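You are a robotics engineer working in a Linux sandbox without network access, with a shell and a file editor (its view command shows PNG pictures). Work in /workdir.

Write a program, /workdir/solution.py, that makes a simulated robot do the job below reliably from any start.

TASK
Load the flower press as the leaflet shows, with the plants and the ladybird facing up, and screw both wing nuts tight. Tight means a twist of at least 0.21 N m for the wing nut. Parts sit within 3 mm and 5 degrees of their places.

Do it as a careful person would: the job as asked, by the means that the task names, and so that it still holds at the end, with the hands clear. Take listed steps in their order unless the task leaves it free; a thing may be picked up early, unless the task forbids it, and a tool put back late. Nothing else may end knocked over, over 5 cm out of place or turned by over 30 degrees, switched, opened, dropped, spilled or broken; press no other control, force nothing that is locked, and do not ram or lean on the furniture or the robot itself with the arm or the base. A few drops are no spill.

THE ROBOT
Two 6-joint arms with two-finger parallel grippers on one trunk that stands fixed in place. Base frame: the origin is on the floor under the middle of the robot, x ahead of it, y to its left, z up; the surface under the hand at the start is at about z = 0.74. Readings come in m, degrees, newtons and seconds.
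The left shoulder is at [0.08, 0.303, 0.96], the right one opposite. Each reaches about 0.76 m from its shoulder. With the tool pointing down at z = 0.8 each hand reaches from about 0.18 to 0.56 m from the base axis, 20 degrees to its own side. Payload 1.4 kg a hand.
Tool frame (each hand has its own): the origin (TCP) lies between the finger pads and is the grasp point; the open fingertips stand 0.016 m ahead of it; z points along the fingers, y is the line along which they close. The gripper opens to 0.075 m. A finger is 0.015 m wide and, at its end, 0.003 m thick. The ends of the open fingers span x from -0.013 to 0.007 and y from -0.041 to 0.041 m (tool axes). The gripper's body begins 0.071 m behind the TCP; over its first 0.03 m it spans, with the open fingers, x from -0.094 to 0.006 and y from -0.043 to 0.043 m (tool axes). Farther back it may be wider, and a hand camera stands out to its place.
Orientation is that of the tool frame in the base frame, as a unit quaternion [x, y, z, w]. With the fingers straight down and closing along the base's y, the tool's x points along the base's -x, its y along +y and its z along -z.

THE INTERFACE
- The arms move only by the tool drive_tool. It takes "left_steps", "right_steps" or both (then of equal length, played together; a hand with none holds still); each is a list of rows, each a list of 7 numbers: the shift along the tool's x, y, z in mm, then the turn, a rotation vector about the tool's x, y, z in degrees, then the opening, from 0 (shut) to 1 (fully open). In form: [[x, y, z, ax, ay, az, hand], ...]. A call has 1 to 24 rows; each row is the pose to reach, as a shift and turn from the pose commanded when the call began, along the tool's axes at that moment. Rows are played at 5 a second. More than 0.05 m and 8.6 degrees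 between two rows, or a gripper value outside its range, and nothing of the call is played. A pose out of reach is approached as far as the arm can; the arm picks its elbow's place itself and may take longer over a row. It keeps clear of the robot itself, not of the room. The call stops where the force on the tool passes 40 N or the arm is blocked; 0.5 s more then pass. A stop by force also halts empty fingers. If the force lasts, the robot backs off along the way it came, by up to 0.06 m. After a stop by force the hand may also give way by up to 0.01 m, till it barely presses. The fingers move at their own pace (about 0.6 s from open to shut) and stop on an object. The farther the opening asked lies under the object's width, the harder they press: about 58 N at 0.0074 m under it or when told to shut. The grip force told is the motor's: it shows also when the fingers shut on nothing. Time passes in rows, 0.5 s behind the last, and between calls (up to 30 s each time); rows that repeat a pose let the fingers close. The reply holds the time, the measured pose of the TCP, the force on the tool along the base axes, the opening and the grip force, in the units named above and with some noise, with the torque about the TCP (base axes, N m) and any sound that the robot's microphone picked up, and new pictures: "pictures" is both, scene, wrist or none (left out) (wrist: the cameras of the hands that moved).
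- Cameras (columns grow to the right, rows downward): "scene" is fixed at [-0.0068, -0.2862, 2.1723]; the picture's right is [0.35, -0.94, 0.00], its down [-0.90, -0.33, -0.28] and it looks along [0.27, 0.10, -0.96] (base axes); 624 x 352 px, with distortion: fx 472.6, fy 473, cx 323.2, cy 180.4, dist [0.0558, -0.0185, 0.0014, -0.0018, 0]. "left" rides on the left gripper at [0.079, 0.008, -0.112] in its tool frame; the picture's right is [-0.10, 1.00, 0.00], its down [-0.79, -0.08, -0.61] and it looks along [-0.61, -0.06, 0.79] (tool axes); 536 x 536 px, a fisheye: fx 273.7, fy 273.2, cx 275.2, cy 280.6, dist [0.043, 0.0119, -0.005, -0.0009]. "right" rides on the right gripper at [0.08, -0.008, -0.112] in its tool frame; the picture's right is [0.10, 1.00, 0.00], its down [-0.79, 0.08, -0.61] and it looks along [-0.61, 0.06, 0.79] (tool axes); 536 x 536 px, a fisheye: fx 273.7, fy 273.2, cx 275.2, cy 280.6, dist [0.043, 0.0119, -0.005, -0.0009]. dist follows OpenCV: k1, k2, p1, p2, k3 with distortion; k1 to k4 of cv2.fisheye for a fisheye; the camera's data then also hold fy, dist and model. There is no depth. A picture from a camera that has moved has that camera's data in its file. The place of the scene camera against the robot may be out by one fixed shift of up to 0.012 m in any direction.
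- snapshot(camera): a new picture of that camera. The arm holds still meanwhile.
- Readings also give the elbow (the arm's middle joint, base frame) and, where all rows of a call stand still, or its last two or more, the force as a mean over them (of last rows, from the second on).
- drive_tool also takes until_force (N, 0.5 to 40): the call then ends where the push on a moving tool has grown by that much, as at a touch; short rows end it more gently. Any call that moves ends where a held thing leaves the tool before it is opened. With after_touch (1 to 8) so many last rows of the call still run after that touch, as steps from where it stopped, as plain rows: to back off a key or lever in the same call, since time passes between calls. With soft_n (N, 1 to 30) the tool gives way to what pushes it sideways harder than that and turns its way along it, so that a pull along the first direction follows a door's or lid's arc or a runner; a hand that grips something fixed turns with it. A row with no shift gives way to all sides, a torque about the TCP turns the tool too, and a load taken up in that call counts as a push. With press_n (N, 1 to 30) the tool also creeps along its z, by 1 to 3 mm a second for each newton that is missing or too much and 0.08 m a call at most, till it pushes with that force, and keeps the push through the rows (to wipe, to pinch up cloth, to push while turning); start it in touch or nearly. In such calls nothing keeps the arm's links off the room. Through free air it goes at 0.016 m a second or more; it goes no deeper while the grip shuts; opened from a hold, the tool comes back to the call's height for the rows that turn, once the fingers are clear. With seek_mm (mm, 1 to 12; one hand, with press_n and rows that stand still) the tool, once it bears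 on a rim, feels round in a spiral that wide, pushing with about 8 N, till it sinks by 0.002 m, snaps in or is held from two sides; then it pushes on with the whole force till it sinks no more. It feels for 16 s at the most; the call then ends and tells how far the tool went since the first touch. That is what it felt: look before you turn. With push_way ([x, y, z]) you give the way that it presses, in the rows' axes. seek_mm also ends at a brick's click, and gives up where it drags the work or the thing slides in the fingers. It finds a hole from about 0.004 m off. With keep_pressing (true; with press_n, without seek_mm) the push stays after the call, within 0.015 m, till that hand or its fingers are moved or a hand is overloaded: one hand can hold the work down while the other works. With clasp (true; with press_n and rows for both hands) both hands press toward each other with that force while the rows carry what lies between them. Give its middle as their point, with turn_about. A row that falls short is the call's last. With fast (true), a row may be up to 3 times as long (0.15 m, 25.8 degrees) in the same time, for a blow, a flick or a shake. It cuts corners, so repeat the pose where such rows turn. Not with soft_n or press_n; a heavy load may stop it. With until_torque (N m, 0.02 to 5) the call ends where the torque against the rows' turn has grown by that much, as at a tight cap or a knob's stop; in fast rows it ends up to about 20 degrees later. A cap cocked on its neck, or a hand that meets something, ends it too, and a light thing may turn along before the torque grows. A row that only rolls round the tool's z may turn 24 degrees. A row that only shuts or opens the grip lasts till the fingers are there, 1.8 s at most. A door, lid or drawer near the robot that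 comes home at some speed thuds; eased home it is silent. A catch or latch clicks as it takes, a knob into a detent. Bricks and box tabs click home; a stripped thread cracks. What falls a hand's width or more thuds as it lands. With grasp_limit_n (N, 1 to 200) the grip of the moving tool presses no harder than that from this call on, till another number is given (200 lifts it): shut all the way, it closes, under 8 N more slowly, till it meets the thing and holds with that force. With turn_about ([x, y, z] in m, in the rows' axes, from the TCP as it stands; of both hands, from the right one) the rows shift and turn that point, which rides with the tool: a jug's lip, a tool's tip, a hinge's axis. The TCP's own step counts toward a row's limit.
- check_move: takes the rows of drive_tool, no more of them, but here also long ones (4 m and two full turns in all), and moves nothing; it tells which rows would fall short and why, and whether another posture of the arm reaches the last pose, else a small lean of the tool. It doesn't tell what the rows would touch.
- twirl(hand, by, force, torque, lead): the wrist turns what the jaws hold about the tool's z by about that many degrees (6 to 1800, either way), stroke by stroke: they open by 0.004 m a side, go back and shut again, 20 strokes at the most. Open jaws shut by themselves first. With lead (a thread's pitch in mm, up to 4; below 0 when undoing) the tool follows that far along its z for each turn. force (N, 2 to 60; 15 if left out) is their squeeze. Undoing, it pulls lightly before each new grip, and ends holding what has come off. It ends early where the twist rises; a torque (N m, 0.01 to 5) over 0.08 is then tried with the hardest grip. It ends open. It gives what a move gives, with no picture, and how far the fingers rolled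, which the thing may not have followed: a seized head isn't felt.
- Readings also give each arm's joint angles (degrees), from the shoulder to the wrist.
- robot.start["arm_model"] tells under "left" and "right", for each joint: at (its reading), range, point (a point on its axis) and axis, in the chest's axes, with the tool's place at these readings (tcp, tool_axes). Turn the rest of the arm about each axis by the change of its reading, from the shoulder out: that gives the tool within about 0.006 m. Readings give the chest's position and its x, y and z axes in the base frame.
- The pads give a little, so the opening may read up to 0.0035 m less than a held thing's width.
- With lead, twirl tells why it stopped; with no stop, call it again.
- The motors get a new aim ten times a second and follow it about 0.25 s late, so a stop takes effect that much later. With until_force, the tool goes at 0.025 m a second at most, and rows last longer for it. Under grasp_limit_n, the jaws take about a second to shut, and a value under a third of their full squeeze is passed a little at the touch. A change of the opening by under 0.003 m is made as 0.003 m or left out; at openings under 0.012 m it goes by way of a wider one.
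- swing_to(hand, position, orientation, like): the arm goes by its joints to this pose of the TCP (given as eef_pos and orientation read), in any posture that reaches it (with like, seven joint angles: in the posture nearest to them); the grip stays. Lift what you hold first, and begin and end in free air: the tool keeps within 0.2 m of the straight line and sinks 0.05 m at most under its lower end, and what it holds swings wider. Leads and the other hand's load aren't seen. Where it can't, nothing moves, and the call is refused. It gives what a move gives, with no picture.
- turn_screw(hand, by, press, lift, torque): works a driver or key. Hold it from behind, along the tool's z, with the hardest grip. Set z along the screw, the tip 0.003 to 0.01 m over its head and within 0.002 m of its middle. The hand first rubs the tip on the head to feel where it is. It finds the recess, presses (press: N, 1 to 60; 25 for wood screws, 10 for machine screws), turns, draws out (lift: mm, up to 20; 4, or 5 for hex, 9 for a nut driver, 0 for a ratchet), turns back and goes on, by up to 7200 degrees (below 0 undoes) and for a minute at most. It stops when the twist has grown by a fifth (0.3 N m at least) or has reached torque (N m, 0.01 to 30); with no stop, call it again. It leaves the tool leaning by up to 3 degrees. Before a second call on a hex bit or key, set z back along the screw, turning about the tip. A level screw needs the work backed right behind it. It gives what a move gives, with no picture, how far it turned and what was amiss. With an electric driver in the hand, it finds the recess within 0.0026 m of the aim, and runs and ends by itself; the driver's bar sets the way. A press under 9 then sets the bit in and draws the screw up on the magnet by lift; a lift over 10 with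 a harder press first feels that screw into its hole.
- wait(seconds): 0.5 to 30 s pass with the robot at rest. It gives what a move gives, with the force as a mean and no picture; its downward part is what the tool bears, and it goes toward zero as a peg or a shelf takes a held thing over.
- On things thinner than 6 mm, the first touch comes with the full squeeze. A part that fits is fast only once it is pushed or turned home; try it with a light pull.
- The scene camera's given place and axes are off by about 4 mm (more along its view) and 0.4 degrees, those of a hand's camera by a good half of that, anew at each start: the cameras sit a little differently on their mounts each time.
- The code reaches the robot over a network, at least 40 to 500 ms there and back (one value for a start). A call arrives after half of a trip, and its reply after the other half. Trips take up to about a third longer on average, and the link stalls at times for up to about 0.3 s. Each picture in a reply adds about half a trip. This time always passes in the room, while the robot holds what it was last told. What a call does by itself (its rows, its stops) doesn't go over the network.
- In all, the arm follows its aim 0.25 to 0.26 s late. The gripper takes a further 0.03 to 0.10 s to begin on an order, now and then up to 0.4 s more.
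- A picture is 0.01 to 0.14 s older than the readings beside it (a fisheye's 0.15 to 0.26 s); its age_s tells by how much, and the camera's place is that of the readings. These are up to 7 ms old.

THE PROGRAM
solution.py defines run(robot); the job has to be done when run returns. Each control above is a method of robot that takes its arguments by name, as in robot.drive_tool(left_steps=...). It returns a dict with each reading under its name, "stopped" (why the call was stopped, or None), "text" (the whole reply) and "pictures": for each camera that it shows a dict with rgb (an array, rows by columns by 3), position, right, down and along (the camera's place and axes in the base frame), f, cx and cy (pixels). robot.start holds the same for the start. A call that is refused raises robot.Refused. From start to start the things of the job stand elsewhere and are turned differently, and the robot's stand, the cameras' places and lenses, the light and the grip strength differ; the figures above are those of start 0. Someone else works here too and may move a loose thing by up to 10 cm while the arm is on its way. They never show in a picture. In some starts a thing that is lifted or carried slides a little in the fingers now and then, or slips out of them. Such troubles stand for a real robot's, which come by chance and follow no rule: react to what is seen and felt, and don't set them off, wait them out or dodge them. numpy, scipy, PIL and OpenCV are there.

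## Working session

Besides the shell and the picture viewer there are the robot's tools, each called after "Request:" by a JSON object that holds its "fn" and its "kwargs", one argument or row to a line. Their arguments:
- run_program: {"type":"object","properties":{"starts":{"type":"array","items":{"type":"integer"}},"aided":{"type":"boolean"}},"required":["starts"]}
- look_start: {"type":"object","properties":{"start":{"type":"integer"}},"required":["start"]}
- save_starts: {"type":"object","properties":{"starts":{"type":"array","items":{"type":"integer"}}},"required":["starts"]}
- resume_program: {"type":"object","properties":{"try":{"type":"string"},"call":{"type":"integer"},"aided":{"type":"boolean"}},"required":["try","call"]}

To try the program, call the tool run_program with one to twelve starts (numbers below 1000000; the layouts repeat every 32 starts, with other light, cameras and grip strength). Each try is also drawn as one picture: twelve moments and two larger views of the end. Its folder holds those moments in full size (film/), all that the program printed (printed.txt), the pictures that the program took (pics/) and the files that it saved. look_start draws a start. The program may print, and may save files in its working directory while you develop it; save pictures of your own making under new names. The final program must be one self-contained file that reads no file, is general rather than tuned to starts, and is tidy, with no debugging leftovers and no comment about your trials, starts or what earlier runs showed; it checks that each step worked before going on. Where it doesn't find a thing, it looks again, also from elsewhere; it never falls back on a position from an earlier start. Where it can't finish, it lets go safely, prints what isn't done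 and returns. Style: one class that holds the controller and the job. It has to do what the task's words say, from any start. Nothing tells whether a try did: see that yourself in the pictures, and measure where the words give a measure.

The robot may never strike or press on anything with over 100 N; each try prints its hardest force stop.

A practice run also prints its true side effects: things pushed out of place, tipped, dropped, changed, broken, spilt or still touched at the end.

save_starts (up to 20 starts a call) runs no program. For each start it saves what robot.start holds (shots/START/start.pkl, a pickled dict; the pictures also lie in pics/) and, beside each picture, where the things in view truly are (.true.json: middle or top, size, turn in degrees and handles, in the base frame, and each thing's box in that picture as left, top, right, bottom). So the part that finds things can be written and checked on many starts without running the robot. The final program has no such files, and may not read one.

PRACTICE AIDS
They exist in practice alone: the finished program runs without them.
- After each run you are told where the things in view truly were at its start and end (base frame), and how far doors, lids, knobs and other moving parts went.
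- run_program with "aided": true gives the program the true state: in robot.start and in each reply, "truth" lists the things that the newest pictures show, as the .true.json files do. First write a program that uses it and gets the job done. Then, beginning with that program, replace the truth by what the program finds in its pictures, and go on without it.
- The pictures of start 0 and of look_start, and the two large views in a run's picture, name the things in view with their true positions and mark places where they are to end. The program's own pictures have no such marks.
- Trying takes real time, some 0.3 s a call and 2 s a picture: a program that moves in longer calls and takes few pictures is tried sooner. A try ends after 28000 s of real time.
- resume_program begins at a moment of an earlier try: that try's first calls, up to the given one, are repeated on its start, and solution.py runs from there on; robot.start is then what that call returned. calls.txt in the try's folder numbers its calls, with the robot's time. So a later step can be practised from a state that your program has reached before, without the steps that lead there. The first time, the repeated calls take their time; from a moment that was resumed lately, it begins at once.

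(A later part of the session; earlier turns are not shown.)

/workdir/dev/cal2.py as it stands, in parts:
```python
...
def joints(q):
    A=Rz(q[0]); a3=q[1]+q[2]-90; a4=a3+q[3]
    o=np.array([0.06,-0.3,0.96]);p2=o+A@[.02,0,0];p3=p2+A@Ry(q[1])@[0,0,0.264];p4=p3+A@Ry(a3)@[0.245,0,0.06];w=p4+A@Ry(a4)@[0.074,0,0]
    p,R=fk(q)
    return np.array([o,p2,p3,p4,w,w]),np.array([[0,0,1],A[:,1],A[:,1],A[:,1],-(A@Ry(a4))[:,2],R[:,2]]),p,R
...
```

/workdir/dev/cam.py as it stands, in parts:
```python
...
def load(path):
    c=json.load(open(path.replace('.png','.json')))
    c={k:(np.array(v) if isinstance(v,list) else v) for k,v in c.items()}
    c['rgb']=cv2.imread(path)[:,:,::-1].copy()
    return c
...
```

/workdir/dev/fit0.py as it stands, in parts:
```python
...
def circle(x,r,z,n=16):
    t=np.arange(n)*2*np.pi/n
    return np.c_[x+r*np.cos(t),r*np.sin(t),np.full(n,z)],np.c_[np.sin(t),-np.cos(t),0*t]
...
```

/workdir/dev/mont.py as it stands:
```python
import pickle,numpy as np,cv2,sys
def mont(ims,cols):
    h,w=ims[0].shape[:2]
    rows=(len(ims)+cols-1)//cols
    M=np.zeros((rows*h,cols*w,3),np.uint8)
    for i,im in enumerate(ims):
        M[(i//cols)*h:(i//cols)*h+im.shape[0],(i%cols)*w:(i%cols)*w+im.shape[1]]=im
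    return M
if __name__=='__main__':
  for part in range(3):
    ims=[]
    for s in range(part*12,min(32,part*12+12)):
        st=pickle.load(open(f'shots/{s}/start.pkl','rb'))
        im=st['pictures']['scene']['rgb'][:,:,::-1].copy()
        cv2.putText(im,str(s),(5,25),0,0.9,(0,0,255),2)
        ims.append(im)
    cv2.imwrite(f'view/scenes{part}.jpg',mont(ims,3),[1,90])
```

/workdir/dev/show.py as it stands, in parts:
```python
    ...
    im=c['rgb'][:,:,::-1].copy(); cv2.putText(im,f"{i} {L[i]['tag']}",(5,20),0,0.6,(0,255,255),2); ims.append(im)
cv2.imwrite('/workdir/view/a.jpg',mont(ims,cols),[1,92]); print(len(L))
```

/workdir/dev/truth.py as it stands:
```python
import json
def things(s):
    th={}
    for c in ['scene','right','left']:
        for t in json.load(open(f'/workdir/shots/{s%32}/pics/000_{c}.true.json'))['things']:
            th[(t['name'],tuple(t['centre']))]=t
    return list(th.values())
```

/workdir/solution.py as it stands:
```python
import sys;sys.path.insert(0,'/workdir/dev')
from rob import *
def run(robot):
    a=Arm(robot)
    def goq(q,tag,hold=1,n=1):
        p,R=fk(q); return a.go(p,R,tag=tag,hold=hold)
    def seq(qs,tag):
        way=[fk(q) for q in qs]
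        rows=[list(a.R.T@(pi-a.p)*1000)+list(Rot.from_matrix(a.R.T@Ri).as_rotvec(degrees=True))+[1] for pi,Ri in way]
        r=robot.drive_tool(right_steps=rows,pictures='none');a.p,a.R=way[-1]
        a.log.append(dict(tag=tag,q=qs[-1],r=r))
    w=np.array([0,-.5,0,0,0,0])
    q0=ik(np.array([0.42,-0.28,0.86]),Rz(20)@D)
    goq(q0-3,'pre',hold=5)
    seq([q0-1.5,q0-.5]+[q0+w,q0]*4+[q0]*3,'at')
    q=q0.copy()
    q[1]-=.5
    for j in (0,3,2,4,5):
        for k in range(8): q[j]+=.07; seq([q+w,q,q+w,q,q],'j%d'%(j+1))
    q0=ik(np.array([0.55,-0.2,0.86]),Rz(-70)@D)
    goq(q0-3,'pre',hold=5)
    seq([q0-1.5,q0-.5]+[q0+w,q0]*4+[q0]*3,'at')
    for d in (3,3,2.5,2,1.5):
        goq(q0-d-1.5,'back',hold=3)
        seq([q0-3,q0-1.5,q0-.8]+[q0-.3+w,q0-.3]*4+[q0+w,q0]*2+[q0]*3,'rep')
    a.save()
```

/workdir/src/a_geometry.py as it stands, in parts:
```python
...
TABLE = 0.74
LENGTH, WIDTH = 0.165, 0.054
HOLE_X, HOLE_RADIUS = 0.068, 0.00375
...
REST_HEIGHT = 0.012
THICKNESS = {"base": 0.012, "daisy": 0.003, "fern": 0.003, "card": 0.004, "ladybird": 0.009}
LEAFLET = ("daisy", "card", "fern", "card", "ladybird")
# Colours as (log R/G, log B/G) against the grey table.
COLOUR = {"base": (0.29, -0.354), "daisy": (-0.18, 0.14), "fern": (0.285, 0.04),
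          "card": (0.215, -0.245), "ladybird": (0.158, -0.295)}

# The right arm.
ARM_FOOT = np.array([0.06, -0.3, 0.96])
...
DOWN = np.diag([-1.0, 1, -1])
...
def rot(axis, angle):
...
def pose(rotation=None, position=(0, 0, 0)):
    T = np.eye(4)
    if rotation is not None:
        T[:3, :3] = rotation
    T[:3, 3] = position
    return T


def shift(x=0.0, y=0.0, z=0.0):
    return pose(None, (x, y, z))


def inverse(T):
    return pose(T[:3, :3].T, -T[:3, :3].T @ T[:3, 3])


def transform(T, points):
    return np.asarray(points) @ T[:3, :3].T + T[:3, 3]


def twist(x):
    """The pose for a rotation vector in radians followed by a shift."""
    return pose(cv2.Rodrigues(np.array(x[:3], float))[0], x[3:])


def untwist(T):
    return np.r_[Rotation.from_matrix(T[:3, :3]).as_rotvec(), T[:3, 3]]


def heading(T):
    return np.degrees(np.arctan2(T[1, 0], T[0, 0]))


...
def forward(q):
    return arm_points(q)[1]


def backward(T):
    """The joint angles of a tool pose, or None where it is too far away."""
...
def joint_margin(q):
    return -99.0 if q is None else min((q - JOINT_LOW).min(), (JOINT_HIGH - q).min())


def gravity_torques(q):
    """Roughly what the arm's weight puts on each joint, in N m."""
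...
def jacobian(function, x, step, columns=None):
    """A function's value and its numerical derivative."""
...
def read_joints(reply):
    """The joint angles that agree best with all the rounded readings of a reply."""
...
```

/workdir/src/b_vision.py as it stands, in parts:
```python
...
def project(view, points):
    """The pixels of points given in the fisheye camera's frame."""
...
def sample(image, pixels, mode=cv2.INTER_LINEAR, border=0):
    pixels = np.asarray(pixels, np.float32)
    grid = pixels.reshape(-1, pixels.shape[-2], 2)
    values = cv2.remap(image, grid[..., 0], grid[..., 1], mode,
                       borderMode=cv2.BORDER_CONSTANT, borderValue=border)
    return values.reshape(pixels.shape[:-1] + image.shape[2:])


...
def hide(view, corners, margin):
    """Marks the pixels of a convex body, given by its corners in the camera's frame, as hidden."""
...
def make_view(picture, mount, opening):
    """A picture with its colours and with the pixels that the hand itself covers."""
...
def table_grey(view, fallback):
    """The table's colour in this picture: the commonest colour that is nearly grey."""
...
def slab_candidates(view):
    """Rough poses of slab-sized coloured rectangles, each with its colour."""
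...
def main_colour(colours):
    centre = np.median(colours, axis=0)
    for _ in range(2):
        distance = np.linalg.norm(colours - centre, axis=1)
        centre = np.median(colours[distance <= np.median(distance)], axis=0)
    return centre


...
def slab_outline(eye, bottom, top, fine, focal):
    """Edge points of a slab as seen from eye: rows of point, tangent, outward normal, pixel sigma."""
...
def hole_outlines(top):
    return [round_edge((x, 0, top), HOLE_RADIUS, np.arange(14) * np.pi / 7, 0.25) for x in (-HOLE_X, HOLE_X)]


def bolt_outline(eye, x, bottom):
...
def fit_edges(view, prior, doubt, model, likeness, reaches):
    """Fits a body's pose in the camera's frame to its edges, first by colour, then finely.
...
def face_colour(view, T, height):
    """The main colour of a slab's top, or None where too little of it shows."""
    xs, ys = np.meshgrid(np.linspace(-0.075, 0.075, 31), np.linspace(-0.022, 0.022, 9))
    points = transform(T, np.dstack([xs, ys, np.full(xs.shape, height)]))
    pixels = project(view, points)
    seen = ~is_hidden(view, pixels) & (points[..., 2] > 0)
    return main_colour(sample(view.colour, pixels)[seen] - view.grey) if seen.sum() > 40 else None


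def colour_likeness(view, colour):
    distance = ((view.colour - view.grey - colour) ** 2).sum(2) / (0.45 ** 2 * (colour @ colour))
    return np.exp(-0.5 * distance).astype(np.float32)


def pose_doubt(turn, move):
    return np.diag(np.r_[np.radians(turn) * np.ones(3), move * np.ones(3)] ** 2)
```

```bash
cd /workdir/src; cat > c_control.py <<'E'
# What the pictures calibrate: per joint an offset, a sag per N m, a play and a slowly changing rest;
# the camera's mount; the arm's height; then x, y and heading of each slab that lies still.
OFFSET, SAG, PLAY, DRIFT, MOUNT = (slice(6 * k, 6 * k + 6) for k in range(5))
HEIGHT, FIRST_SLAB, SLAB_SLOTS = 30, 31, 10
DRIFT_SIGMA = 0.1
USUAL_TORQUES = gravity_torques(np.array([0.0, 45, 85, 50, 90, 0]))
# How far a joint lands from its aim when it is made to take a small step.
STEP_SCATTER = np.array([0.07, 0.3, 0.25, 0.18, 0.3, 0.2])


class FlowerPress:
    """The right arm's controller and the job that it does."""

    def __init__(self, robot):
        self.robot = robot
        self.reply = robot.start
        self.joints = read_joints(robot.start)
        self.command = forward(self.joints)
        self.grip = 1.0
        self.slack = np.zeros(6)
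        # How far each joint stays behind its command, going down and going up.
        self.lag = np.array([[-0.35, -1.5, -0.8, -0.45, -0.7, -0.45], [0.35, 1.0, 0.7, 0.55, 0.7, 0.6]])
        picture = robot.start["pictures"]["right"]
        axes = Rotation.from_matrix(np.array([picture["right"], picture["down"], picture["along"]]).T)
        self.told_mount = inverse(self.command) @ pose(axes.as_matrix(), picture["position"])
        sigma = np.r_[1, 2.5, 2.5, 3.5, 2, 3.5, 0, 0.15, 0.15, 0.5, 1, 0, 0.1, 0.04, 0.04, 0.06, 0.1, 0.1,
                      [DRIFT_SIGMA] * 6, [0.005] * 3, [0.0015] * 3, 0.002, [0] * 3 * SLAB_SLOTS]
        self.covariance = np.diag(sigma ** 2)
        self.state = np.zeros(len(sigma))
        self.state[SAG] = 0, 0.15, 0.1, 0.3, 0.3, 0
        self.state[PLAY] = -0.1, -0.03, -0.03, -0.03, -0.08, -0.04
        self.grey = np.array([-0.02, -0.02])
        self.view = None
        self.slabs = []
        self.base = None
        self.stack = []
        self.held = None
        self.nuts = []

    # ------------------------------------------------------------ where the hand truly is

    def joint_error(self, q, state):
        return (state[OFFSET] + state[SAG] * (gravity_torques(q) - USUAL_TORQUES)
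                + state[PLAY] * self.slack + state[DRIFT])

    def tool(self, q=None, state=None):
        q = self.joints if q is None else q
        state = self.state if state is None else state
        return shift(z=state[HEIGHT]) @ forward(q + self.joint_error(q, state))

    def mount(self, state=None):
        return self.told_mount @ twist((self.state if state is None else state)[MOUNT])

    def camera(self, state=None):
        return self.tool(state=state) @ self.mount(state)

    def joints_for(self, T):
        """The readings at which the tool is truly at T, or None."""
        true = backward(shift(z=-self.state[HEIGHT]) @ T)
        if true is None:
            return None
        return true - self.joint_error(true - self.joint_error(true, self.state), self.state)

    def margin(self, T):
        return joint_margin(self.joints_for(T))

    # ------------------------------------------------------------ moving

    def take_reply(self, reply):
        before = self.joints
        self.reply, self.joints = reply, read_joints(reply)
        moved = self.joints - before
        self.slack = np.clip(self.slack + np.where(abs(moved) > 0.06, moved, 0) / 0.15, -1, 1)
        kept = np.exp(-np.linalg.norm(moved) / 40 - 0.02)
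        self.state[DRIFT] *= kept
        self.covariance[DRIFT] *= kept
        self.covariance[:, DRIFT] *= kept
        self.covariance[DRIFT, DRIFT] += np.eye(6) * DRIFT_SIGMA ** 2 * (1 - kept ** 2)

    def play(self, commands, grip=None, picture=False, **options):
        """Plays commanded tool poses as rows; tells whether they all ran."""
        grips = np.broadcast_to(self.grip if grip is None else grip, len(commands))
        self.grip = float(grips[-1])
        for first in range(0, len(commands), 24):
            part = commands[first:first + 24]
            steps = [untwist(inverse(self.command) @ T) for T in part]
            rows = [[*map(float, 1000 * step[3:]), *map(float, np.degrees(step[:3])), float(opening)]
                    for step, opening in zip(steps, grips[first:])]
            wanted = picture and first + 24 >= len(commands)
            self.take_reply(self.robot.drive_tool(right_steps=rows, pictures="wrist" if wanted else "none", **options))
            self.command = part[-1]
            if self.reply["stopped"]:
                self.command = forward(self.joints)
                return False
        return True

    def path(self, start, end, step):
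        """Joint waypoints: a straight line over short ways, else a swing at evenly changing height."""
        a, b = forward(start)[:3, 3], forward(end)[:3, 3]
        distance = np.linalg.norm(b - a)
        count = int(np.ceil(max(distance / step, abs(end - start).max() / min(5.0, 400 * step), 1)))
        waypoints = []
        for share in np.arange(1, count) / count:
            q = start + share * (end - start)
            T = forward(q)
            axes = slice(0, 3) if distance < 0.15 else slice(2, 3)
            T[axes, 3] = (a + share * (b - a))[axes]
            straight = backward(T)
            waypoints.append(straight if joint_margin(straight) > 0 and abs(straight - q).max() < 30 else q)
        return waypoints + [end]

    def follow(self, waypoints, rest=3, learn=True, **options):
        """Drives through joint waypoints, each joint's command leading it by what its friction takes."""
        steps = np.diff([self.joints, *waypoints], axis=0)
        lean, commands, last = np.zeros(6), [], self.command
        for q, step in zip(waypoints, steps):
            lean = np.clip(lean + step / 0.08, -1, 1)
            aim = np.clip(q + self.lag.mean(0) + lean * (self.lag[1] - self.lag[0]) / 2,
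                          JOINT_LOW - [0, 0, 4, 0, 0, 0], JOINT_HIGH)
            gap = untwist(inverse(last) @ forward(aim))
            parts = int(max(np.linalg.norm(gap[3:]) / 0.045, np.degrees(np.linalg.norm(gap[:3])) / 8)) + 1
            commands += [last @ twist(gap * k / parts) for k in range(1, parts + 1)]
            last = commands[-1]
        done = self.play(commands + [last] * rest, **options)
        if done and learn and rest >= 3:
            for j in np.flatnonzero((abs(lean) == 1) & (abs(steps[-3:].sum(0)) > 0.4)):
                way = int(lean[j] > 0)
                self.lag[way, j] += 0.25 * np.clip(aim[j] - self.joints[j] - self.lag[way, j], -0.8, 0.8)
        return done

    def move(self, *targets, step=0.025, **options):
        """Moves the tool through true poses, step metres a row."""
        waypoints = [self.joints]
        for T in targets:
            q = self.joints_for(T)
            if joint_margin(q) < 0:
                raise RuntimeError("a place is out of the hand's reach")
            waypoints += self.path(waypoints[-1], q, step)
        return self.follow(waypoints[1:], **options)

    def best_step(self, misfit):
        """The step of the fewest joints that removes a misfit of the tool's pose, and that misfit's size.

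        Joints stick and then jump, so each one that moves brings an error of its own.
        """
        error, J = jacobian(lambda q: misfit(self.tool(q)), self.joints, 1e-3)
        best, cost = np.zeros(6), np.inf
        for chosen in itertools.product((False, True), repeat=6):
            A = J * chosen
            step = -np.linalg.solve(A.T @ A + 0.02 * np.eye(6), A.T @ error)
            expected = ((error + A @ step) ** 2).sum() + ((A * STEP_SCATTER) ** 2).sum() * 0.3 + 0.02 * step @ step
            if any(chosen) and expected < cost and joint_margin(self.joints + step) > 0:
                best, cost = step, expected
        return best, np.linalg.norm(error)

    def settle(self, misfit, tries=8):
        """Nudges the joints until misfit, a vector in units of its tolerances, is under 1."""
        urge = np.zeros(6)
        for _ in range(tries):
            step, size = self.best_step(misfit)
            if size < 1:
                return True
            before = self.joints
            urge = np.where(urge * step > 0, urge, 0)
            self.follow([self.joints + step + urge], learn=False)
            stuck = (step != 0) & (abs(self.joints - before) < 0.3 * abs(step))
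            urge = np.where(stuck, urge + 0.2 * np.sign(step), 0)
        return np.linalg.norm(misfit(self.tool())) < 1

    def reach(self, T, across=0.0015, height=0.002, turn=2.0, tries=6, **options):
        """Moves to a true pose and works off what the friction leaves."""
        def misfit(tool):
            error = untwist(inverse(T) @ tool)
            return np.r_[np.degrees(error[:3]) / turn, (tool[:3, 3] - T[:3, 3]) / [across, across, height]]

        self.move(T, **options)
        return self.settle(misfit, tries)

    def set_grip(self, opening, force=None, rows=4):
        options = {} if force is None else {"grasp_limit_n": force}
        self.play([self.command] * rows, grip=min(1.0, opening / FULL_OPENING), **options)
        return self.reply["right_width"]

    # ------------------------------------------------------------ finding slabs

    def slab_pose(self, slab, state=None):
        x, y, angle = (self.state if state is None else state)[slab.slot:slab.slot + 3]
        return pose(rot("z", angle), (x, y, slab.height))

    def place_slab(self, slab, T, sigma=0.01, turn=6.0):
        """Takes a slab to lie at about T, forgetting what was known of it."""
        if slab not in self.slabs:
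            used = [other.slot for other in self.slabs]
            slab.slot = next(k for k in range(FIRST_SLAB, len(self.state), 3) if k not in used)
            self.slabs.append(slab)
        own = slice(slab.slot, slab.slot + 3)
        self.state[own] = T[0, 3], T[1, 3], heading(T)
        self.covariance[own] = 0
        self.covariance[:, own] = 0
        self.covariance[own, own] = np.diag([sigma, sigma, turn]) ** 2

    def expect(self, slab):
        """A slab's expected pose in the camera's frame and that pose's derivative by the state."""
        T = inverse(self.camera()) @ self.slab_pose(slab)
        columns = [*range(FIRST_SLAB), *range(slab.slot, slab.slot + 3)]
        _, J = jacobian(lambda state: untwist(inverse(self.camera(state) @ T) @ self.slab_pose(slab, state)),
                        self.state, 1e-5, columns)
        return T, J

    def absorb(self, fit, expected, J):
        """Kalman update with a fitted pose; refuses one that is too unlikely."""
        weight = np.linalg.solve(np.eye(6) * 2 + fit.information @ pose_doubt([0.4, 0.4, 0.05], [1.5e-4, 1.5e-4, 3e-4]),
                                 fit.information)
        weight = np.linalg.solve(np.eye(6) + weight @ J @ self.covariance @ J.T, weight)
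        error = untwist(inverse(expected) @ fit.pose)
        fit.surprise = error @ weight @ error
        if fit.surprise > 40:
            return False
        gain = self.covariance @ J.T @ weight
        self.state += gain @ error
        self.covariance -= gain @ J @ self.covariance
        self.covariance = (self.covariance + self.covariance.T) / 2
        self.view.camera = self.camera()
        return True

    def fit_slab(self, kind, T, doubt, reaches):
        """Fits a slab near the pose T in the camera's frame; None where too little of it shows."""
        view, top = self.view, THICKNESS[kind]
        colour = face_colour(view, T, top)
        if colour is None:
            return None
        if np.linalg.norm(colour - COLOUR[kind]) > 0.13:
            colour = np.array(COLOUR[kind])

        def model(eye, fine):
            edges = slab_outline(eye, 0, top, fine, view.focal[0])
            if fine and kind == "base":
                edges += bolt_outline(eye, -HOLE_X, top) + bolt_outline(eye, HOLE_X, top)
            elif fine:
                edges += hole_outlines(top)
            return edges

        fit = fit_edges(view, T, doubt, model, colour_likeness(view, colour), reaches)
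        colour = face_colour(view, fit.pose, top)
        if colour is None or fit.seen.sum() < 45:
            return None
        fit.valid = fit.score > 0.65 and np.linalg.norm(colour - COLOUR[kind]) < 0.13
        return fit

    def track(self, slab):
        """Measures a slab in the newest picture: True, False where it isn't there, None if out of view."""
        T, J = self.expect(slab)
        distance = np.linalg.norm(T[:3, 3])
        if distance > 0.45:
            return None
        doubt = J @ self.covariance @ J.T
        pixels = 3 * np.sqrt(doubt[3, 3] + doubt[4, 4] + doubt[2, 2] * 0.007) * self.view.focal[0] / distance
        reaches = [reach for reach in (12, 8, 5) if reach < 2 * pixels] + [3]
        fit = self.fit_slab(slab.kind, T, 4 * doubt + pose_doubt(1.0, 0.001), reaches)
        slab.fit = fit
        if fit is None:
            return None
        return bool(fit.valid and self.absorb(fit, T, J))

    def discover(self):
        """Starts tracking the slabs in the newest picture that aren't known yet."""
        for T, colour in slab_candidates(self.view):
            kinds = sorted(COLOUR, key=lambda kind: np.linalg.norm(colour - COLOUR[kind]))
            kind = kinds[0]
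            known = [slab for slab in self.slabs if np.linalg.norm(self.slab_pose(slab)[:2, 3] - T[:2, 3]) < 0.035]
            if np.linalg.norm(colour - COLOUR[kind]) > 0.13 or any(slab.seen for slab in known):
                continue
            if len(self.slabs) == SLAB_SLOTS:
                return
            slab = SimpleNamespace(kind=kind, height=TABLE + (0 if kind == "base" else REST_HEIGHT), slot=None)
            self.place_slab(slab, T, 0.03)
            self.bind_to_picture(slab)
            slab.seen = self.track(slab)
            if not slab.seen:
                self.slabs.remove(slab)
                continue
            self.slabs = [other for other in self.slabs if not any(other is old for old in known)]
            if kind == "base":
                self.base = slab

    def bind_to_picture(self, slab):
        """Notes that a new slab's place came from the newest picture, within a few millimetres."""
        _, J = self.expect(slab)
        J = J[3:5]
        gain = self.covariance @ J.T @ np.linalg.inv(J @ self.covariance @ J.T + np.eye(2) * 0.005 ** 2)
        self.covariance -= gain @ J @ self.covariance

    def look(self, search=False):
        """Takes a picture, once the arm is at rest, and measures all that it shows."""
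        self.play([self.command] * 2, picture=True)
        self.study(search)

    def study(self, search):
        self.view = view = make_view(self.reply["pictures"]["right"], self.mount(), self.reply["right_width"])
        view.camera = self.camera()
        if self.held is not None:
            self.measure_held()
        view.grey = self.grey = table_grey(view, self.grey)
        for slab in sorted(self.slabs, key=lambda slab: np.linalg.norm(self.slab_pose(slab)[:3, 3] - view.camera[:3, 3])):
            slab.seen = self.track(slab)
        if search:
            self.discover()

    def measure_held(self):
        """Measures how the sheet in the hand lies before the camera, and hides what it covers."""
        self.view.grey = self.grey
        sheet = self.held
        fit = self.fit_slab(sheet.kind, sheet.in_camera, pose_doubt(4.0, 0.005), (12, 8, 5, 3))
        sheet.fit = fit
        sheet.seen = fit is not None and fit.valid
        if sheet.seen:
            sheet.in_camera = fit.pose
        corners = [(x * LENGTH / 2, y * WIDTH / 2, z) for x in (-1, 1) for y in (-1, 1) for z in (0, THICKNESS[sheet.kind])]
        hide(self.view, transform(sheet.in_camera, corners), 3)

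E
cat > /workdir/dev/build.py <<'E'
import glob,sys
src=''.join(open(f).read() for f in sorted(glob.glob('/workdir/src/[a-z]_*.py')))
open('/workdir/dev/press.py','w').write(src)
if 'final' in sys.argv: open('/workdir/solution.py','w').write(src)
E
cat > /workdir/dev/dbg.py <<'E'
import sys,pickle,os;sys.path.insert(0,'/workdir/dev')
from press import *
import press
np.set_printoptions(precision=2,suppress=True,linewidth=190,floatmode='fixed',sign=' ')
_f=None
def say(*a):
    global _f
    _f=_f or open('log.txt','w')
    print(*a,file=_f,flush=True)
def show(T): return '(%.1f %.1f %.1f | h%.2f rx%.2f ry%.2f)'%(*(T[:3,3]*1e3),heading(T),np.degrees(np.arcsin(T[2,1])),-np.degrees(np.arcsin(T[2,0])))
def draw(view,rgb,fits,scale=2):
    im=cv2.resize(np.asarray(rgb)[:,:,::-1],None,fx=scale,fy=scale,interpolation=cv2.INTER_CUBIC).copy()
    cs,_=cv2.findContours(cv2.resize(view.hidden,None,fx=scale,fy=scale,interpolation=0),cv2.RETR_LIST,1);cv2.drawContours(im,cs,-1,(255,0,255),1)
    for f in fits:
        for u,g,s in zip(project(view,transform(f.pose,f.edges[:,:3])),f.good,f.seen):
            if s: cv2.circle(im,tuple(np.round((u+.5)*scale-.5).astype(int)),1,(0,255,0) if g else (0,0,255),-1)
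    return im
class Dbg(FlowerPress):
    n=0;calls=0;verbose=True
    def take_reply(s,r):
        super().take_reply(r);s.calls+=1
        if s.verbose or r['stopped']: say('  call',s.calls,'t',r['time'],'tool',show(s.tool()@pose(DOWN)),'w',r['right_width'],r['right_grip_force'],'F',r['right_contact_force'],r['right_ft_torque'][2],r['stopped'] or '',[l for l in r['text'].split('\n') if 'sound' in l or 'heard' in l] or '')
    def study(s,search):
        pre={k:v for k,v in s.__dict__.items() if k not in('robot','view')}
        os.makedirs('d',exist_ok=True);s.n+=1
        pickle.dump(pre,open(f'd/{s.n}.pkl','wb'))
        for b in s.slabs: b.fit=None
        super().study(search)
        L=s.slabs+([s.held] if s.held is not None else [])
        fits=[b.fit for b in L if getattr(b,'fit',None) is not None]
        cv2.imwrite(f'd/{s.n}.jpg',draw(s.view,s.reply['pictures']['right']['rgb'],fits))
        say('PIC',s.n,'call',s.calls,' '.join('%s:%s%s'%(b.kind,b.seen,'(%.2f,%.0f)'%(b.fit.score,getattr(b.fit,'surprise',-1)) if getattr(b,'fit',None) is not None else '') for b in L))
    def report(s):
        for b in s.slabs: say('   ',b.kind,show(s.slab_pose(b)))
        say('   off',s.state[OFFSET],'sag',s.state[SAG],'play',s.state[PLAY],'\n   mount',s.state[MOUNT]*[57.3,57.3,57.3,1e3,1e3,1e3],'+-',np.sqrt(np.diag(s.covariance))[MOUNT]*[57.3,57.3,57.3,1e3,1e3,1e3],'h %.1f'%(s.state[HEIGHT]*1e3),'lag',s.lag[0],s.lag[1])
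def flat(x,y,z,yaw,pitch=0,roll=0): return pose(rot('z',yaw)@rot('y',pitch)@rot('x',roll)@DOWN,(x,y,z))
E
cd /workdir; python dev/build.py; cat > dev/t1.py <<'E'
import sys;sys.path.insert(0,'/workdir/dev')
from dbg import *
from truth import things
import time
for s in range(32):
    st=pickle.load(open(f'/workdir/shots/{s}/start.pkl','rb'))
    p=FlowerPress(SimpleNamespace(start=st));t=time.time();p.study(True);t=time.time()-t
    th=things(s);out=[]
    for b in p.slabs:
        T=p.slab_pose(b);c=min(th,key=lambda t:np.linalg.norm(np.array(t['centre'][:2])-T[:2,3])+(1 if 'rest' in t['name'] else 0))
        out.append('%s%s %.0f %.2f'%(b.kind,'' if b.kind in c['name'] else '!!'+c['name'],1e3*np.linalg.norm(np.array(c['centre'][:2])-T[:2,3]),b.fit.score))
    print(s,'%.1fs'%t,'; '.join(out))
E
python dev/t1.py
```

```text
0 0.4s base 9 0.95; base!!corrugated card 3 0.71
1 0.3s base 5 0.88; card 4 0.97
2 0.2s 
3 0.3s base 10 0.98; card 7 0.99
4 0.3s base 5 0.97
5 0.2s card 135 0.76
6 0.2s 
7 0.3s card 5 0.97
8 0.2s 
9 0.2s base 4 0.93
10 0.3s base 4 0.92
11 0.2s card 5 0.98
12 0.2s base 7 0.97
13 0.2s 
14 0.2s 
15 0.3s card 4 0.96
16 0.3s card 4 0.95; card 3 0.98
17 0.3s card 7 0.92; fern 10 0.94
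18 0.2s 
19 0.2s 
20 0.2s 
21 0.2s 
22 0.2s 
23 0.1s 
24 0.3s card 4 0.96
25 0.3s base 6 0.95; card 6 0.99
26 0.3s base 12 0.72
27 0.2s 
28 0.2s 
29 0.2s base 6 0.94
30 0.2s 
31 0.2s 
```

```bash
cd /workdir; cat > src/d_survey.py <<'E'
    def watch_pose(self, point, distance, turn=0.0, lean=0.0):
        """A reachable tool pose from which a point shows well clear of the fingers, or None."""
        radial = np.degrees(np.arctan2(point[1] - ARM_FOOT[1], point[0] - ARM_FOOT[0]))
        sight = transform(self.mount(), distance * rot("x", 22)[:, 2])
        for extra, swing in itertools.product((0, 10, 20, 30, 40), (0, 30, -30)):
            R = rot("z", radial + turn + swing) @ rot("y", -lean - extra) @ DOWN
            T = pose(R, np.asarray(point) - R @ sight)
            if self.margin(T) > 6 and T[2, 3] > TABLE + 0.08:
                return T
        return None

    def park_left_hand(self):
        if self.reply["left_eef_pos"][1] < 0.3:
            self.take_reply(self.robot.swing_to(hand="left", position=[0.3, 0.36, 0.98], orientation=[0, 1, 0, 0]))

    def watch(self, x, y, distance=0.3, turn=0.0, lean=0.0):
        T = self.watch_pose((x, y, TABLE), distance, turn, lean)
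        if T is not None:
            self.move(T, rest=4)
            self.look(search=True)

E
cat >> /dev/null; sed -i 's/^LEAFLET = .*/&\n# Points of the table to look at: x, y, distance, turn of the hand, lean of the hand.\nSURVEY = ((0.42, -0.30, 0.32, 0, 0), (0.40, -0.50, 0.30, -30, 0), (0.56, -0.48, 0.30, 20, 15),\n          (0.56, -0.28, 0.28, 0, 25), (0.57, -0.07, 0.30, -20, 15), (0.40, -0.07, 0.30, 30, 0),\n          (0.33, -0.28, 0.30, 70, 0), (0.33, -0.32, 0.30, -70, 0))/' src/a_geometry.py; python dev/build.py
cat > solution.py <<'E'
import sys;sys.path.insert(0,'/workdir/dev')
from dbg import *
def run(robot):
    p=Dbg(robot)
    p.park_left_hand()
    for v in SURVEY:
        p.watch(*v)
    p.report()
E
```

```text
(no output)
```

Request:
{"fn": "run_program", "kwargs": {
  "starts": [0,3]
}}

```text
start 0: the program ran to its end; ended at 46 s after 17 calls; force stops 0; side effects: none; picture: runs/012_start0/film.png
truly, at the start (base frame, m): flower press base middle [0.423, -0.284, 0.762], turned 166.0 degrees; daisy blotter middle [0.424, -0.038, 0.753], turned -100.0 degrees; corrugated card middle [0.411, -0.466, 0.754], turned -79.0 degrees; fern blotter middle [0.5, -0.449, 0.753], turned -79.0 degrees; corrugated card middle [0.335, -0.022, 0.754], turned -100.0 degrees; ladybird board middle [0.512, -0.054, 0.756], turned -100.0 degrees; wing nut middle [0.588, -0.135, 0.747], turned -91.0 degrees; wing nut middle [0.302, -0.557, 0.747], turned -14.0 degrees; stubby screwdriver middle [0.283, 0.271, 0.792], turned 86.0 degrees; cross screw middle [0.283, 0.33, 0.752], turned 110.0 degrees; cross screw middle [0.283, 0.37, 0.752], turned 90.0 degrees; fittings stand middle [0.283, 0.379, 0.758], turned -90.0 degrees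; name plate middle [0.283, 0.475, 0.762], turned -90.0 degrees; dinosaur stand middle [0.414, 0.42, 0.748], turned -90.0 degrees; orange rib middle [0.428, 0.185, 0.793], turned 0.0 degrees; tail spike piece middle [0.382, 0.185, 0.768], turned 0.0 degrees
truly, at the end (base frame, m): flower press base middle [0.423, -0.284, 0.762], turned 166.0 degrees; daisy blotter middle [0.424, -0.038, 0.753], turned -100.0 degrees; corrugated card middle [0.411, -0.466, 0.754], turned -79.0 degrees; fern blotter middle [0.5, -0.449, 0.753], turned -79.0 degrees; corrugated card middle [0.335, -0.022, 0.754], turned -100.0 degrees; ladybird board middle [0.512, -0.054, 0.756], turned -100.0 degrees; wing nut middle [0.588, -0.135, 0.747], turned -91.0 degrees; wing nut middle [0.302, -0.557, 0.747], turned -14.0 degrees; stubby screwdriver middle [0.283, 0.271, 0.792], turned 86.0 degrees; cross screw middle [0.283, 0.33, 0.752], turned 110.0 degrees; cross screw middle [0.283, 0.37, 0.752], turned 90.0 degrees; fittings stand middle [0.283, 0.379, 0.758], turned -90.0 degrees; name plate middle [0.283, 0.475, 0.762], turned -90.0 degrees; dinosaur stand middle [0.414, 0.42, 0.748], turned -90.0 degrees; orange rib middle [0.428, 0.185, 0.793], turned 0.0 degrees; tail spike piece middle [0.382, 0.185, 0.768], turned 0.0 degrees

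start 3: the program ran to its end; ended at 45 s after 18 calls; force stops 0; side effects: none; picture: runs/012_start3/film.png
truly, at the start (base frame, m): flower press base middle [0.38, -0.314, 0.762], turned -177.0 degrees; daisy blotter middle [0.394, -0.047, 0.753], turned -102.0 degrees; corrugated card middle [0.422, -0.453, 0.754], turned -108.0 degrees; fern blotter middle [0.508, -0.481, 0.753], turned -108.0 degrees; corrugated card middle [0.306, -0.028, 0.754], turned -102.0 degrees; ladybird board middle [0.481, -0.066, 0.756], turned -102.0 degrees; wing nut middle [0.431, -0.233, 0.747], turned 138.0 degrees; wing nut middle [0.51, -0.228, 0.747], turned 115.0 degrees; drying rest middle [0.394, -0.047, 0.746], turned -102.0 degrees; orange rib middle [0.378, 0.185, 0.793], turned 0.0 degrees; tail spike piece middle [0.332, 0.185, 0.768], turned 0.0 degrees; short leg frame middle [0.424, 0.185, 0.786], turned 0.0 degrees; slotted stand middle [0.378, 0.185, 0.747], turned -90.0 degrees; drying rest middle [0.465, -0.467, 0.746], turned -108.0 degrees; stubby screwdriver middle [0.233, 0.271, 0.792], turned 86.0 degrees; fittings stand middle [0.233, 0.379, 0.758], turned -90.0 degrees
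truly, at the end (base frame, m): flower press base middle [0.38, -0.314, 0.762], turned -177.0 degrees; daisy blotter middle [0.394, -0.047, 0.753], turned -102.0 degrees; corrugated card middle [0.422, -0.453, 0.754], turned -108.0 degrees; fern blotter middle [0.508, -0.481, 0.753], turned -108.0 degrees; corrugated card middle [0.306, -0.028, 0.754], turned -102.0 degrees; ladybird board middle [0.481, -0.066, 0.756], turned -102.0 degrees; wing nut middle [0.431, -0.233, 0.747], turned 138.0 degrees; wing nut middle [0.51, -0.228, 0.747], turned 115.0 degrees; stubby screwdriver middle [0.233, 0.271, 0.792], turned 86.0 degrees; fittings stand middle [0.233, 0.379, 0.758], turned -90.0 degrees; dinosaur stand middle [0.364, 0.42, 0.748], turned -90.0 degrees; name plate middle [0.233, 0.475, 0.762], turned -90.0 degrees; drying rest middle [0.465, -0.467, 0.746], turned -108.0 degrees; orange rib middle [0.378, 0.185, 0.793], turned 0.0 degrees; dinosaur backbone middle [0.493, 0.406, 0.792], turned -90.0 degrees; tail spike piece middle [0.332, 0.185, 0.768], turned 0.0 degrees
```

```bash
cd /workdir; for d in runs/012* runs/013*; do grep -v "^  call" $d/log.txt; done; ls runs | tail -3
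```

```text
PIC 1 call 2 base:True(0.98,1) card:True(0.96,23) fern:True(0.99,11) base:True(0.75,16)
PIC 2 call 4 base:True(0.94,7) card:None fern:True(0.96,19) base:True(0.80,6)
PIC 3 call 6 base:True(0.94,4) card:None fern:True(1.00,23) base:True(0.82,1)
PIC 4 call 8 base:True(0.86,4) card:None fern:True(1.00,6) base:None ladybird:True(0.98,10)
PIC 5 call 10 base:None card:True(1.00,7) fern:None base:None ladybird:True(0.99,6) daisy:True(1.00,2)
PIC 6 call 12 base:None card:True(0.97,1) fern:None base:None ladybird:True(0.99,1) daisy:True(0.99,1)
PIC 7 call 14 base:True(0.87,8) card:True(0.95,3) fern:True(1.00,0) base:True(0.79,0) ladybird:None daisy:True(1.00,2)
PIC 8 call 17 base:True(0.94,7) card:None fern:None base:True(0.68,8) ladybird:None daisy:None
    base (433.1 -282.4 740.0 | h165.92 rx0.00 ry-0.00)
    card (344.3 -20.8 752.0 | h80.16 rx0.00 ry-0.00)
    fern (510.0 -447.3 752.0 | h101.35 rx0.00 ry-0.00)
    base (423.2 -465.3 740.0 | h101.38 rx0.00 ry-0.00)
    ladybird (521.4 -51.9 752.0 | h79.93 rx0.00 ry-0.00)
    daisy (432.9 -36.2 752.0 | h79.98 rx0.00 ry-0.00)
   off [-0.47 -0.74  1.54 -3.94 -1.78 -3.25] sag [ 0.00  0.14  0.08  0.12 -0.12  0.00] play [-0.13 -0.01 -0.03 -0.06 -0.07 -0.03] 
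   mount [ 0.09 -0.12 -0.13 -0.05  1.61  0.67] +- [ 0.11  0.20  0.24  0.78  0.90  1.09] h 0.4 lag [-0.29 -1.35 -0.73 -0.45 -0.67 -0.37] [ 0.29  1.07  0.74  0.40  0.76  0.62]
PIC 1 call 3 base:True(0.96,1) ladybird:True(0.99,4) daisy:True(1.00,7) base:True(0.73,6) fern:True(1.00,13) card:True(0.95,12)
PIC 2 call 5 base:True(0.94,11) ladybird:None daisy:None base:True(0.78,8) fern:True(1.00,9) card:None ladybird:True(0.73,6)
PIC 3 call 7 base:True(0.91,7) ladybird:None daisy:None base:True(0.77,1) fern:True(1.00,24) card:None ladybird:False(0.59,-1)
PIC 4 call 9 base:True(0.94,3) ladybird:True(0.99,1) daisy:None base:False(0.52,-1) fern:True(1.00,0) card:None ladybird:False(0.33,-1)
PIC 5 call 11 base:None ladybird:True(0.79,3) daisy:True(1.00,1) base:None fern:None card:None ladybird:False(0.43,-1)
PIC 6 call 13 base:None ladybird:True(0.99,2) daisy:True(1.00,6) base:None fern:None card:True(0.99,5) ladybird:False(0.49,-1)
PIC 7 call 15 base:True(0.96,5) ladybird:True(0.93,3) daisy:True(0.97,7) base:False(0.59,-1) fern:True(1.00,1) card:True(0.99,2) ladybird:False(0.61,-1)
PIC 8 call 18 base:True(0.90,2) ladybird:None daisy:None fern:True(1.00,0) card:None ladybird:None card:True(1.00,1)
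    base (377.7 -307.9 740.0 | h3.42 rx0.00 ry-0.00)
    ladybird (476.1 -58.7 752.0 | h78.39 rx0.00 ry-0.00)
    daisy (388.0 -40.6 752.0 | h78.47 rx0.00 ry-0.00)
    fern (507.8 -473.3 752.0 | h72.65 rx0.00 ry-0.00)
    card (299.6 -22.7 752.0 | h78.56 rx0.00 ry-0.00)
    ladybird (660.1 -301.8 752.0 | h97.81 rx0.00 ry-0.00)
    card (421.4 -446.0 752.0 | h72.92 rx0.00 ry-0.00)
   off [ 0.26 -0.61  1.20 -0.68 -1.21  1.28] sag [ 0.00  0.10  0.08  0.37  0.01  0.00] play [-0.11 -0.03 -0.02 -0.05 -0.12 -0.02] 
   mount [ 0.33 -0.01  0.17 -1.75  0.85 -0.84] +- [ 0.11  0.19  0.23  0.76  0.90  1.04] h 0.8 lag [-0.33 -1.34 -0.88 -0.56 -0.66 -0.63] [ 0.20  1.17  0.71  0.65  0.72  0.49]
011_start0
012_start0
012_start3grep: runs/013*/log.txt: No such file or directory
```

```bash
cd /workdir; cat > dev/sh.py <<'E'
import sys,cv2,pickle,numpy as np
sys.path.insert(0,'/workdir/dev')
from mont import mont
# sh.py RUN 1,2,3 [cols] [crop x0,y0,x1,y1] [scale] [raw]
run=sys.argv[1];idx=sys.argv[2].split(',');cols=int(sys.argv[3]) if len(sys.argv)>3 else 2
c=[int(x) for x in sys.argv[4].split(',')] if len(sys.argv)>4 else [0,0,536,400]
sc=float(sys.argv[5]) if len(sys.argv)>5 else 1
ims=[]
for i in idx:
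    if 'raw' in sys.argv:
        import press
        im=np.ascontiguousarray(pickle.load(open(f'/workdir/runs/{run}/d/{i}.pkl','rb'))['reply']['pictures']['right']['rgb'][c[1]:c[3],c[0]:c[2],::-1]);im=cv2.resize(im,None,fx=sc,fy=sc,interpolation=cv2.INTER_CUBIC)
    else:
        im=cv2.imread(f'/workdir/runs/{run}/d/{i}.jpg')[2*c[1]:2*c[3],2*c[0]:2*c[2]];im=cv2.resize(im,None,fx=sc/2,fy=sc/2,interpolation=cv2.INTER_AREA if sc<2 else cv2.INTER_CUBIC)
    cv2.putText(im,i,(4,16),0,.6,(0,255,255),2);ims.append(im)
cv2.imwrite('/workdir/view/a.jpg',mont(ims,cols),[1,92])
E
python dev/sh.py 012_start3 1,2,3,4,5,6,7,8 3 0,0,536,380 0.9
```

```text
(no output)
```

View /workdir/view/a.jpg

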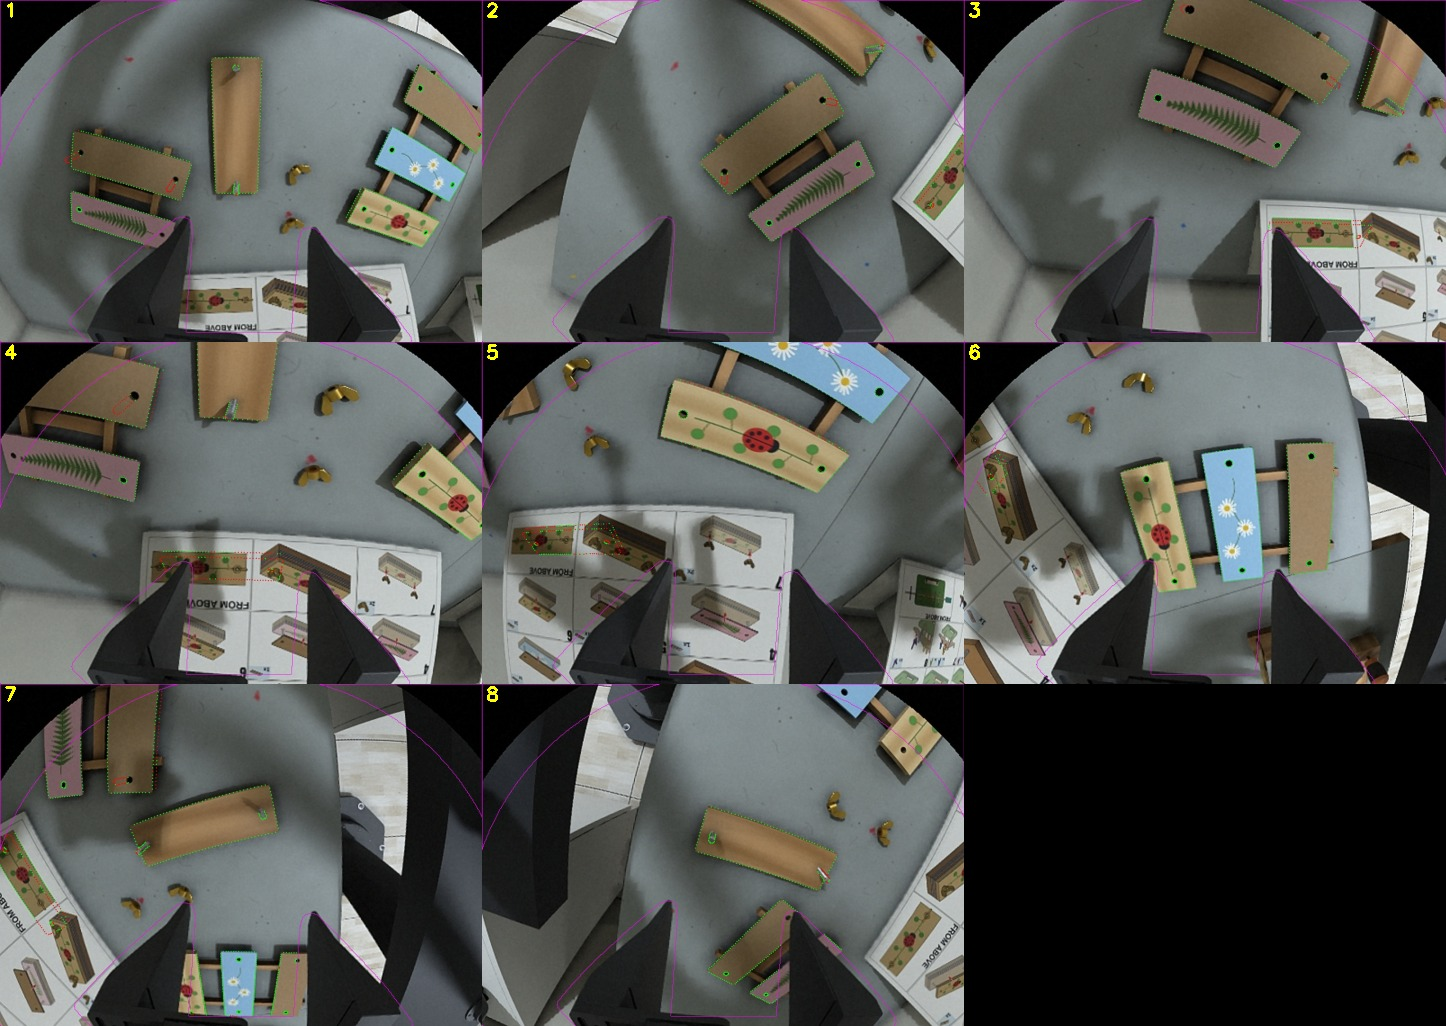

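```bash
cd /workdir; python - <<'E'
import re
f='src/b_vision.py';s=open(f).read()
s=s.replace('''    """The main colour of a slab's top, or None where too little of it shows."""''','''    """The main colour of a slab's top and the share that a pattern covers, or None where too little shows."""''')
s=s.replace('''    return main_colour(sample(view.colour, pixels)[seen] - view.grey) if seen.sum() > 40 else None
''','''    if seen.sum() < 40:
        return None
    colours = sample(view.colour, pixels)[seen] - view.grey
    colour = main_colour(colours)
    return colour, (abs(colours[:, 0] - colour[0]) > 0.25).mean()
''')
open(f,'w').write(s)
f='src/c_control.py';s=open(f).read()
a=s.index('    def fit_slab(');b=s.index('    def look(')
s=s[:a]+'''    def fit_slab(self, kind, T, doubt, reaches):
        """Fits a slab near the pose T in the camera's frame; None where too little of it shows."""
        view, top = self.view, THICKNESS[kind]
        face = face_colour(view, T, top)
        if face is None:
            return None
        colour = face[0] if np.linalg.norm(face[0] - COLOUR[kind]) < COLOUR_SPREAD else np.array(COLOUR[kind])

        def model(eye, fine):
            edges = slab_outline(eye, 0, top, fine, view.focal[0])
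            if fine and kind == "base":
                edges += bolt_outline(eye, -HOLE_X, top) + bolt_outline(eye, HOLE_X, top)
            elif fine:
                edges += hole_outlines(top)
            return edges

        fit = fit_edges(view, T, doubt, model, colour_likeness(view, colour), reaches)
        face = face_colour(view, fit.pose, top)
        if face is None or fit.seen.sum() < 45:
            return None
        inner = fit.seen & (abs(fit.edges[:, 0]) < LENGTH / 2 - 0.005) & (abs(fit.edges[:, 1]) < 0.01)
        fit.inner_score = fit.good[inner].sum() / max(inner.sum(), 14)
        fit.pattern = face[1]
        fit.valid = fit.score > 0.7 and np.linalg.norm(face[0] - COLOUR[kind]) < COLOUR_SPREAD
        return fit

    def measure(self, slab):
        """Fits a slab in the newest picture, starting from where it is expected."""
        T, J = self.expect(slab)
        distance = np.linalg.norm(T[:3, 3])
        if distance > 0.45:
            return None
        doubt = J @ self.covariance @ J.T
        pixels = 3 * np.sqrt(doubt[3, 3] + doubt[4, 4] + doubt[2, 2] * 0.007) * self.view.focal[0] / distance
        reaches = [reach for reach in (12, 8, 5) if reach < 2 * pixels] + [3]
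        fit = self.fit_slab(slab.kind, T, 4 * doubt + pose_doubt(1.0, 0.001), reaches)
        if fit is not None:
            fit.expected, fit.slope = T, J
        return fit

    def track(self, slab):
        """Whether the newest picture shows a slab where it is expected; None if that is out of view."""
        fit = slab.fit = self.measure(slab)
        return None if fit is None else bool(fit.valid and self.absorb(fit))

    def discover(self):
        """Starts tracking the slabs in the newest picture that aren't known yet."""
        for T, colour in slab_candidates(self.view):
            known = [slab for slab in self.slabs if np.linalg.norm(self.slab_pose(slab)[:2, 3] - T[:2, 3]) < 0.035]
            if any(slab.seen for slab in known) or len(self.slabs) == SLAB_SLOTS:
                continue
            slab = self.identify(T, colour)
            if slab is not None:
                self.slabs = [other for other in self.slabs if not any(other is old for old in known)]
                if slab.kind == "base":
                    self.base = slab

    def identify(self, T, colour):
        """Tells by colour, pattern and holes or bolts which slab lies at T, and starts tracking it."""
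        slab = SimpleNamespace(kind=None, height=TABLE + REST_HEIGHT, slot=None, seen=True)
        self.place_slab(slab, T, 0.03)
        J = self.expect(slab)[1][3:5]
        gain = self.covariance @ J.T @ np.linalg.inv(J @ self.covariance @ J.T + np.eye(2) * 0.005 ** 2)
        self.covariance -= gain @ J @ self.covariance
        options = []
        for kind in COLOUR:
            if np.linalg.norm(colour - COLOUR[kind]) < COLOUR_SPREAD:
                slab.kind, slab.height = kind, TABLE + (0 if kind == "base" else REST_HEIGHT)
                fit = self.measure(slab)
                if fit is None or not fit.valid or fit.score < 0.85 or fit.inner_score < 0.6:
                    continue
                if kind in ("daisy", "fern") or (kind == "ladybird") == (fit.pattern > 0.05):
                    options.append((fit.score + fit.inner_score, kind, slab.height, fit))
        if options:
            _, slab.kind, slab.height, slab.fit = max(options, key=lambda option: option[0])
            if self.absorb(slab.fit):
                return slab
        self.forget(slab)
        return None

    def forget(self, slab):
        self.slabs = [other for other in self.slabs if other is not slab]

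'''+s[b:]
s=s.replace('def absorb(self, fit, expected, J):','def absorb(self, fit):').replace('''too unlikely."""
''','''too unlikely."""
        J = fit.slope
''').replace('untwist(inverse(expected) @ fit.pose)','untwist(inverse(fit.expected) @ fit.pose)').replace('if slab not in self.slabs:','if not any(other is slab for other in self.slabs):')
open(f,'w').write(s)
f='src/a_geometry.py';s=open(f).read()
s=s.replace('''"ladybird": (0.158, -0.295)}
''','''"ladybird": (0.158, -0.295)}
COLOUR_SPREAD = 0.17
''')
a=s.index('SURVEY = ');b=s.index('# Colours as')
s=s[:a]+'''SURVEY = ((0.40, -0.30, 0.32, 0, 0), (0.44, -0.50, 0.30, -30, 10), (0.52, -0.30, 0.32, 0, 20),
          (0.46, -0.08, 0.30, 30, 10), (0.36, -0.28, 0.30, 70, 0), (0.36, -0.32, 0.30, -70, 0))
'''+s[b:]
open(f,'w').write(s)
E
python dev/build.py
python - <<'E'
import sys;sys.path.insert(0,'/workdir/dev')
from truth import things
import numpy as np
for s in range(32):
    th=things(s);L=[t for t in th if 'press' in t['name'] and 'base' not in t['name']]
    if L: print(s,L[0]['centre'],L[0]['size'],L[0]['yaw'],L[0]['tilt'],'max x',max(t['centre'][0] for t in th if any(w in t['name'] for w in ['base','blotter','lady','wing nut'])))
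E
cat > solution.py <<'E'
import sys;sys.path.insert(0,'/workdir/dev')
from dbg import *
def run(robot):
    p=Dbg(robot)
    p.park_left_hand()
    for v in SURVEY: p.watch(*v)
    p.report()
    for b,force in zip(sorted([b for b in p.slabs if b.kind!='base'],key=lambda b:b.kind),(12,58,6,25,58)):
        def grasp(dz):
            S=p.slab_pose(b)
            return max([S@pose(rot('z',a)@DOWN,(0,0,.012+dz)) for a in (0,180)],key=p.margin)
        say('SHEET',b.kind,show(p.slab_pose(b)),force)
        p.move(grasp(.05),grip=.066/.075,rest=4);p.look()
        p.reach(grasp(.02),step=.01);p.look()
        p.reach(grasp(0),step=.005)
        p.set_grip(0,force,8)
        b.in_camera=inverse(p.camera())@p.slab_pose(b);p.held=b;p.forget(b);T=p.tool()
        p.move(shift(z=.03)@T,step=.005);p.look()
        say('held',show(p.mount()@b.in_camera@pose(DOWN)))
        p.reach(shift(z=.001)@T,step=.005)
        p.set_grip(.066);p.held=None
        p.move(shift(z=.06)@T,step=.01)
    p.report()
E
```

```text
1 [0.705, -0.33, 0.873] [0.42, 0.193, 0.265] -85.0 0 max x 0.546
```

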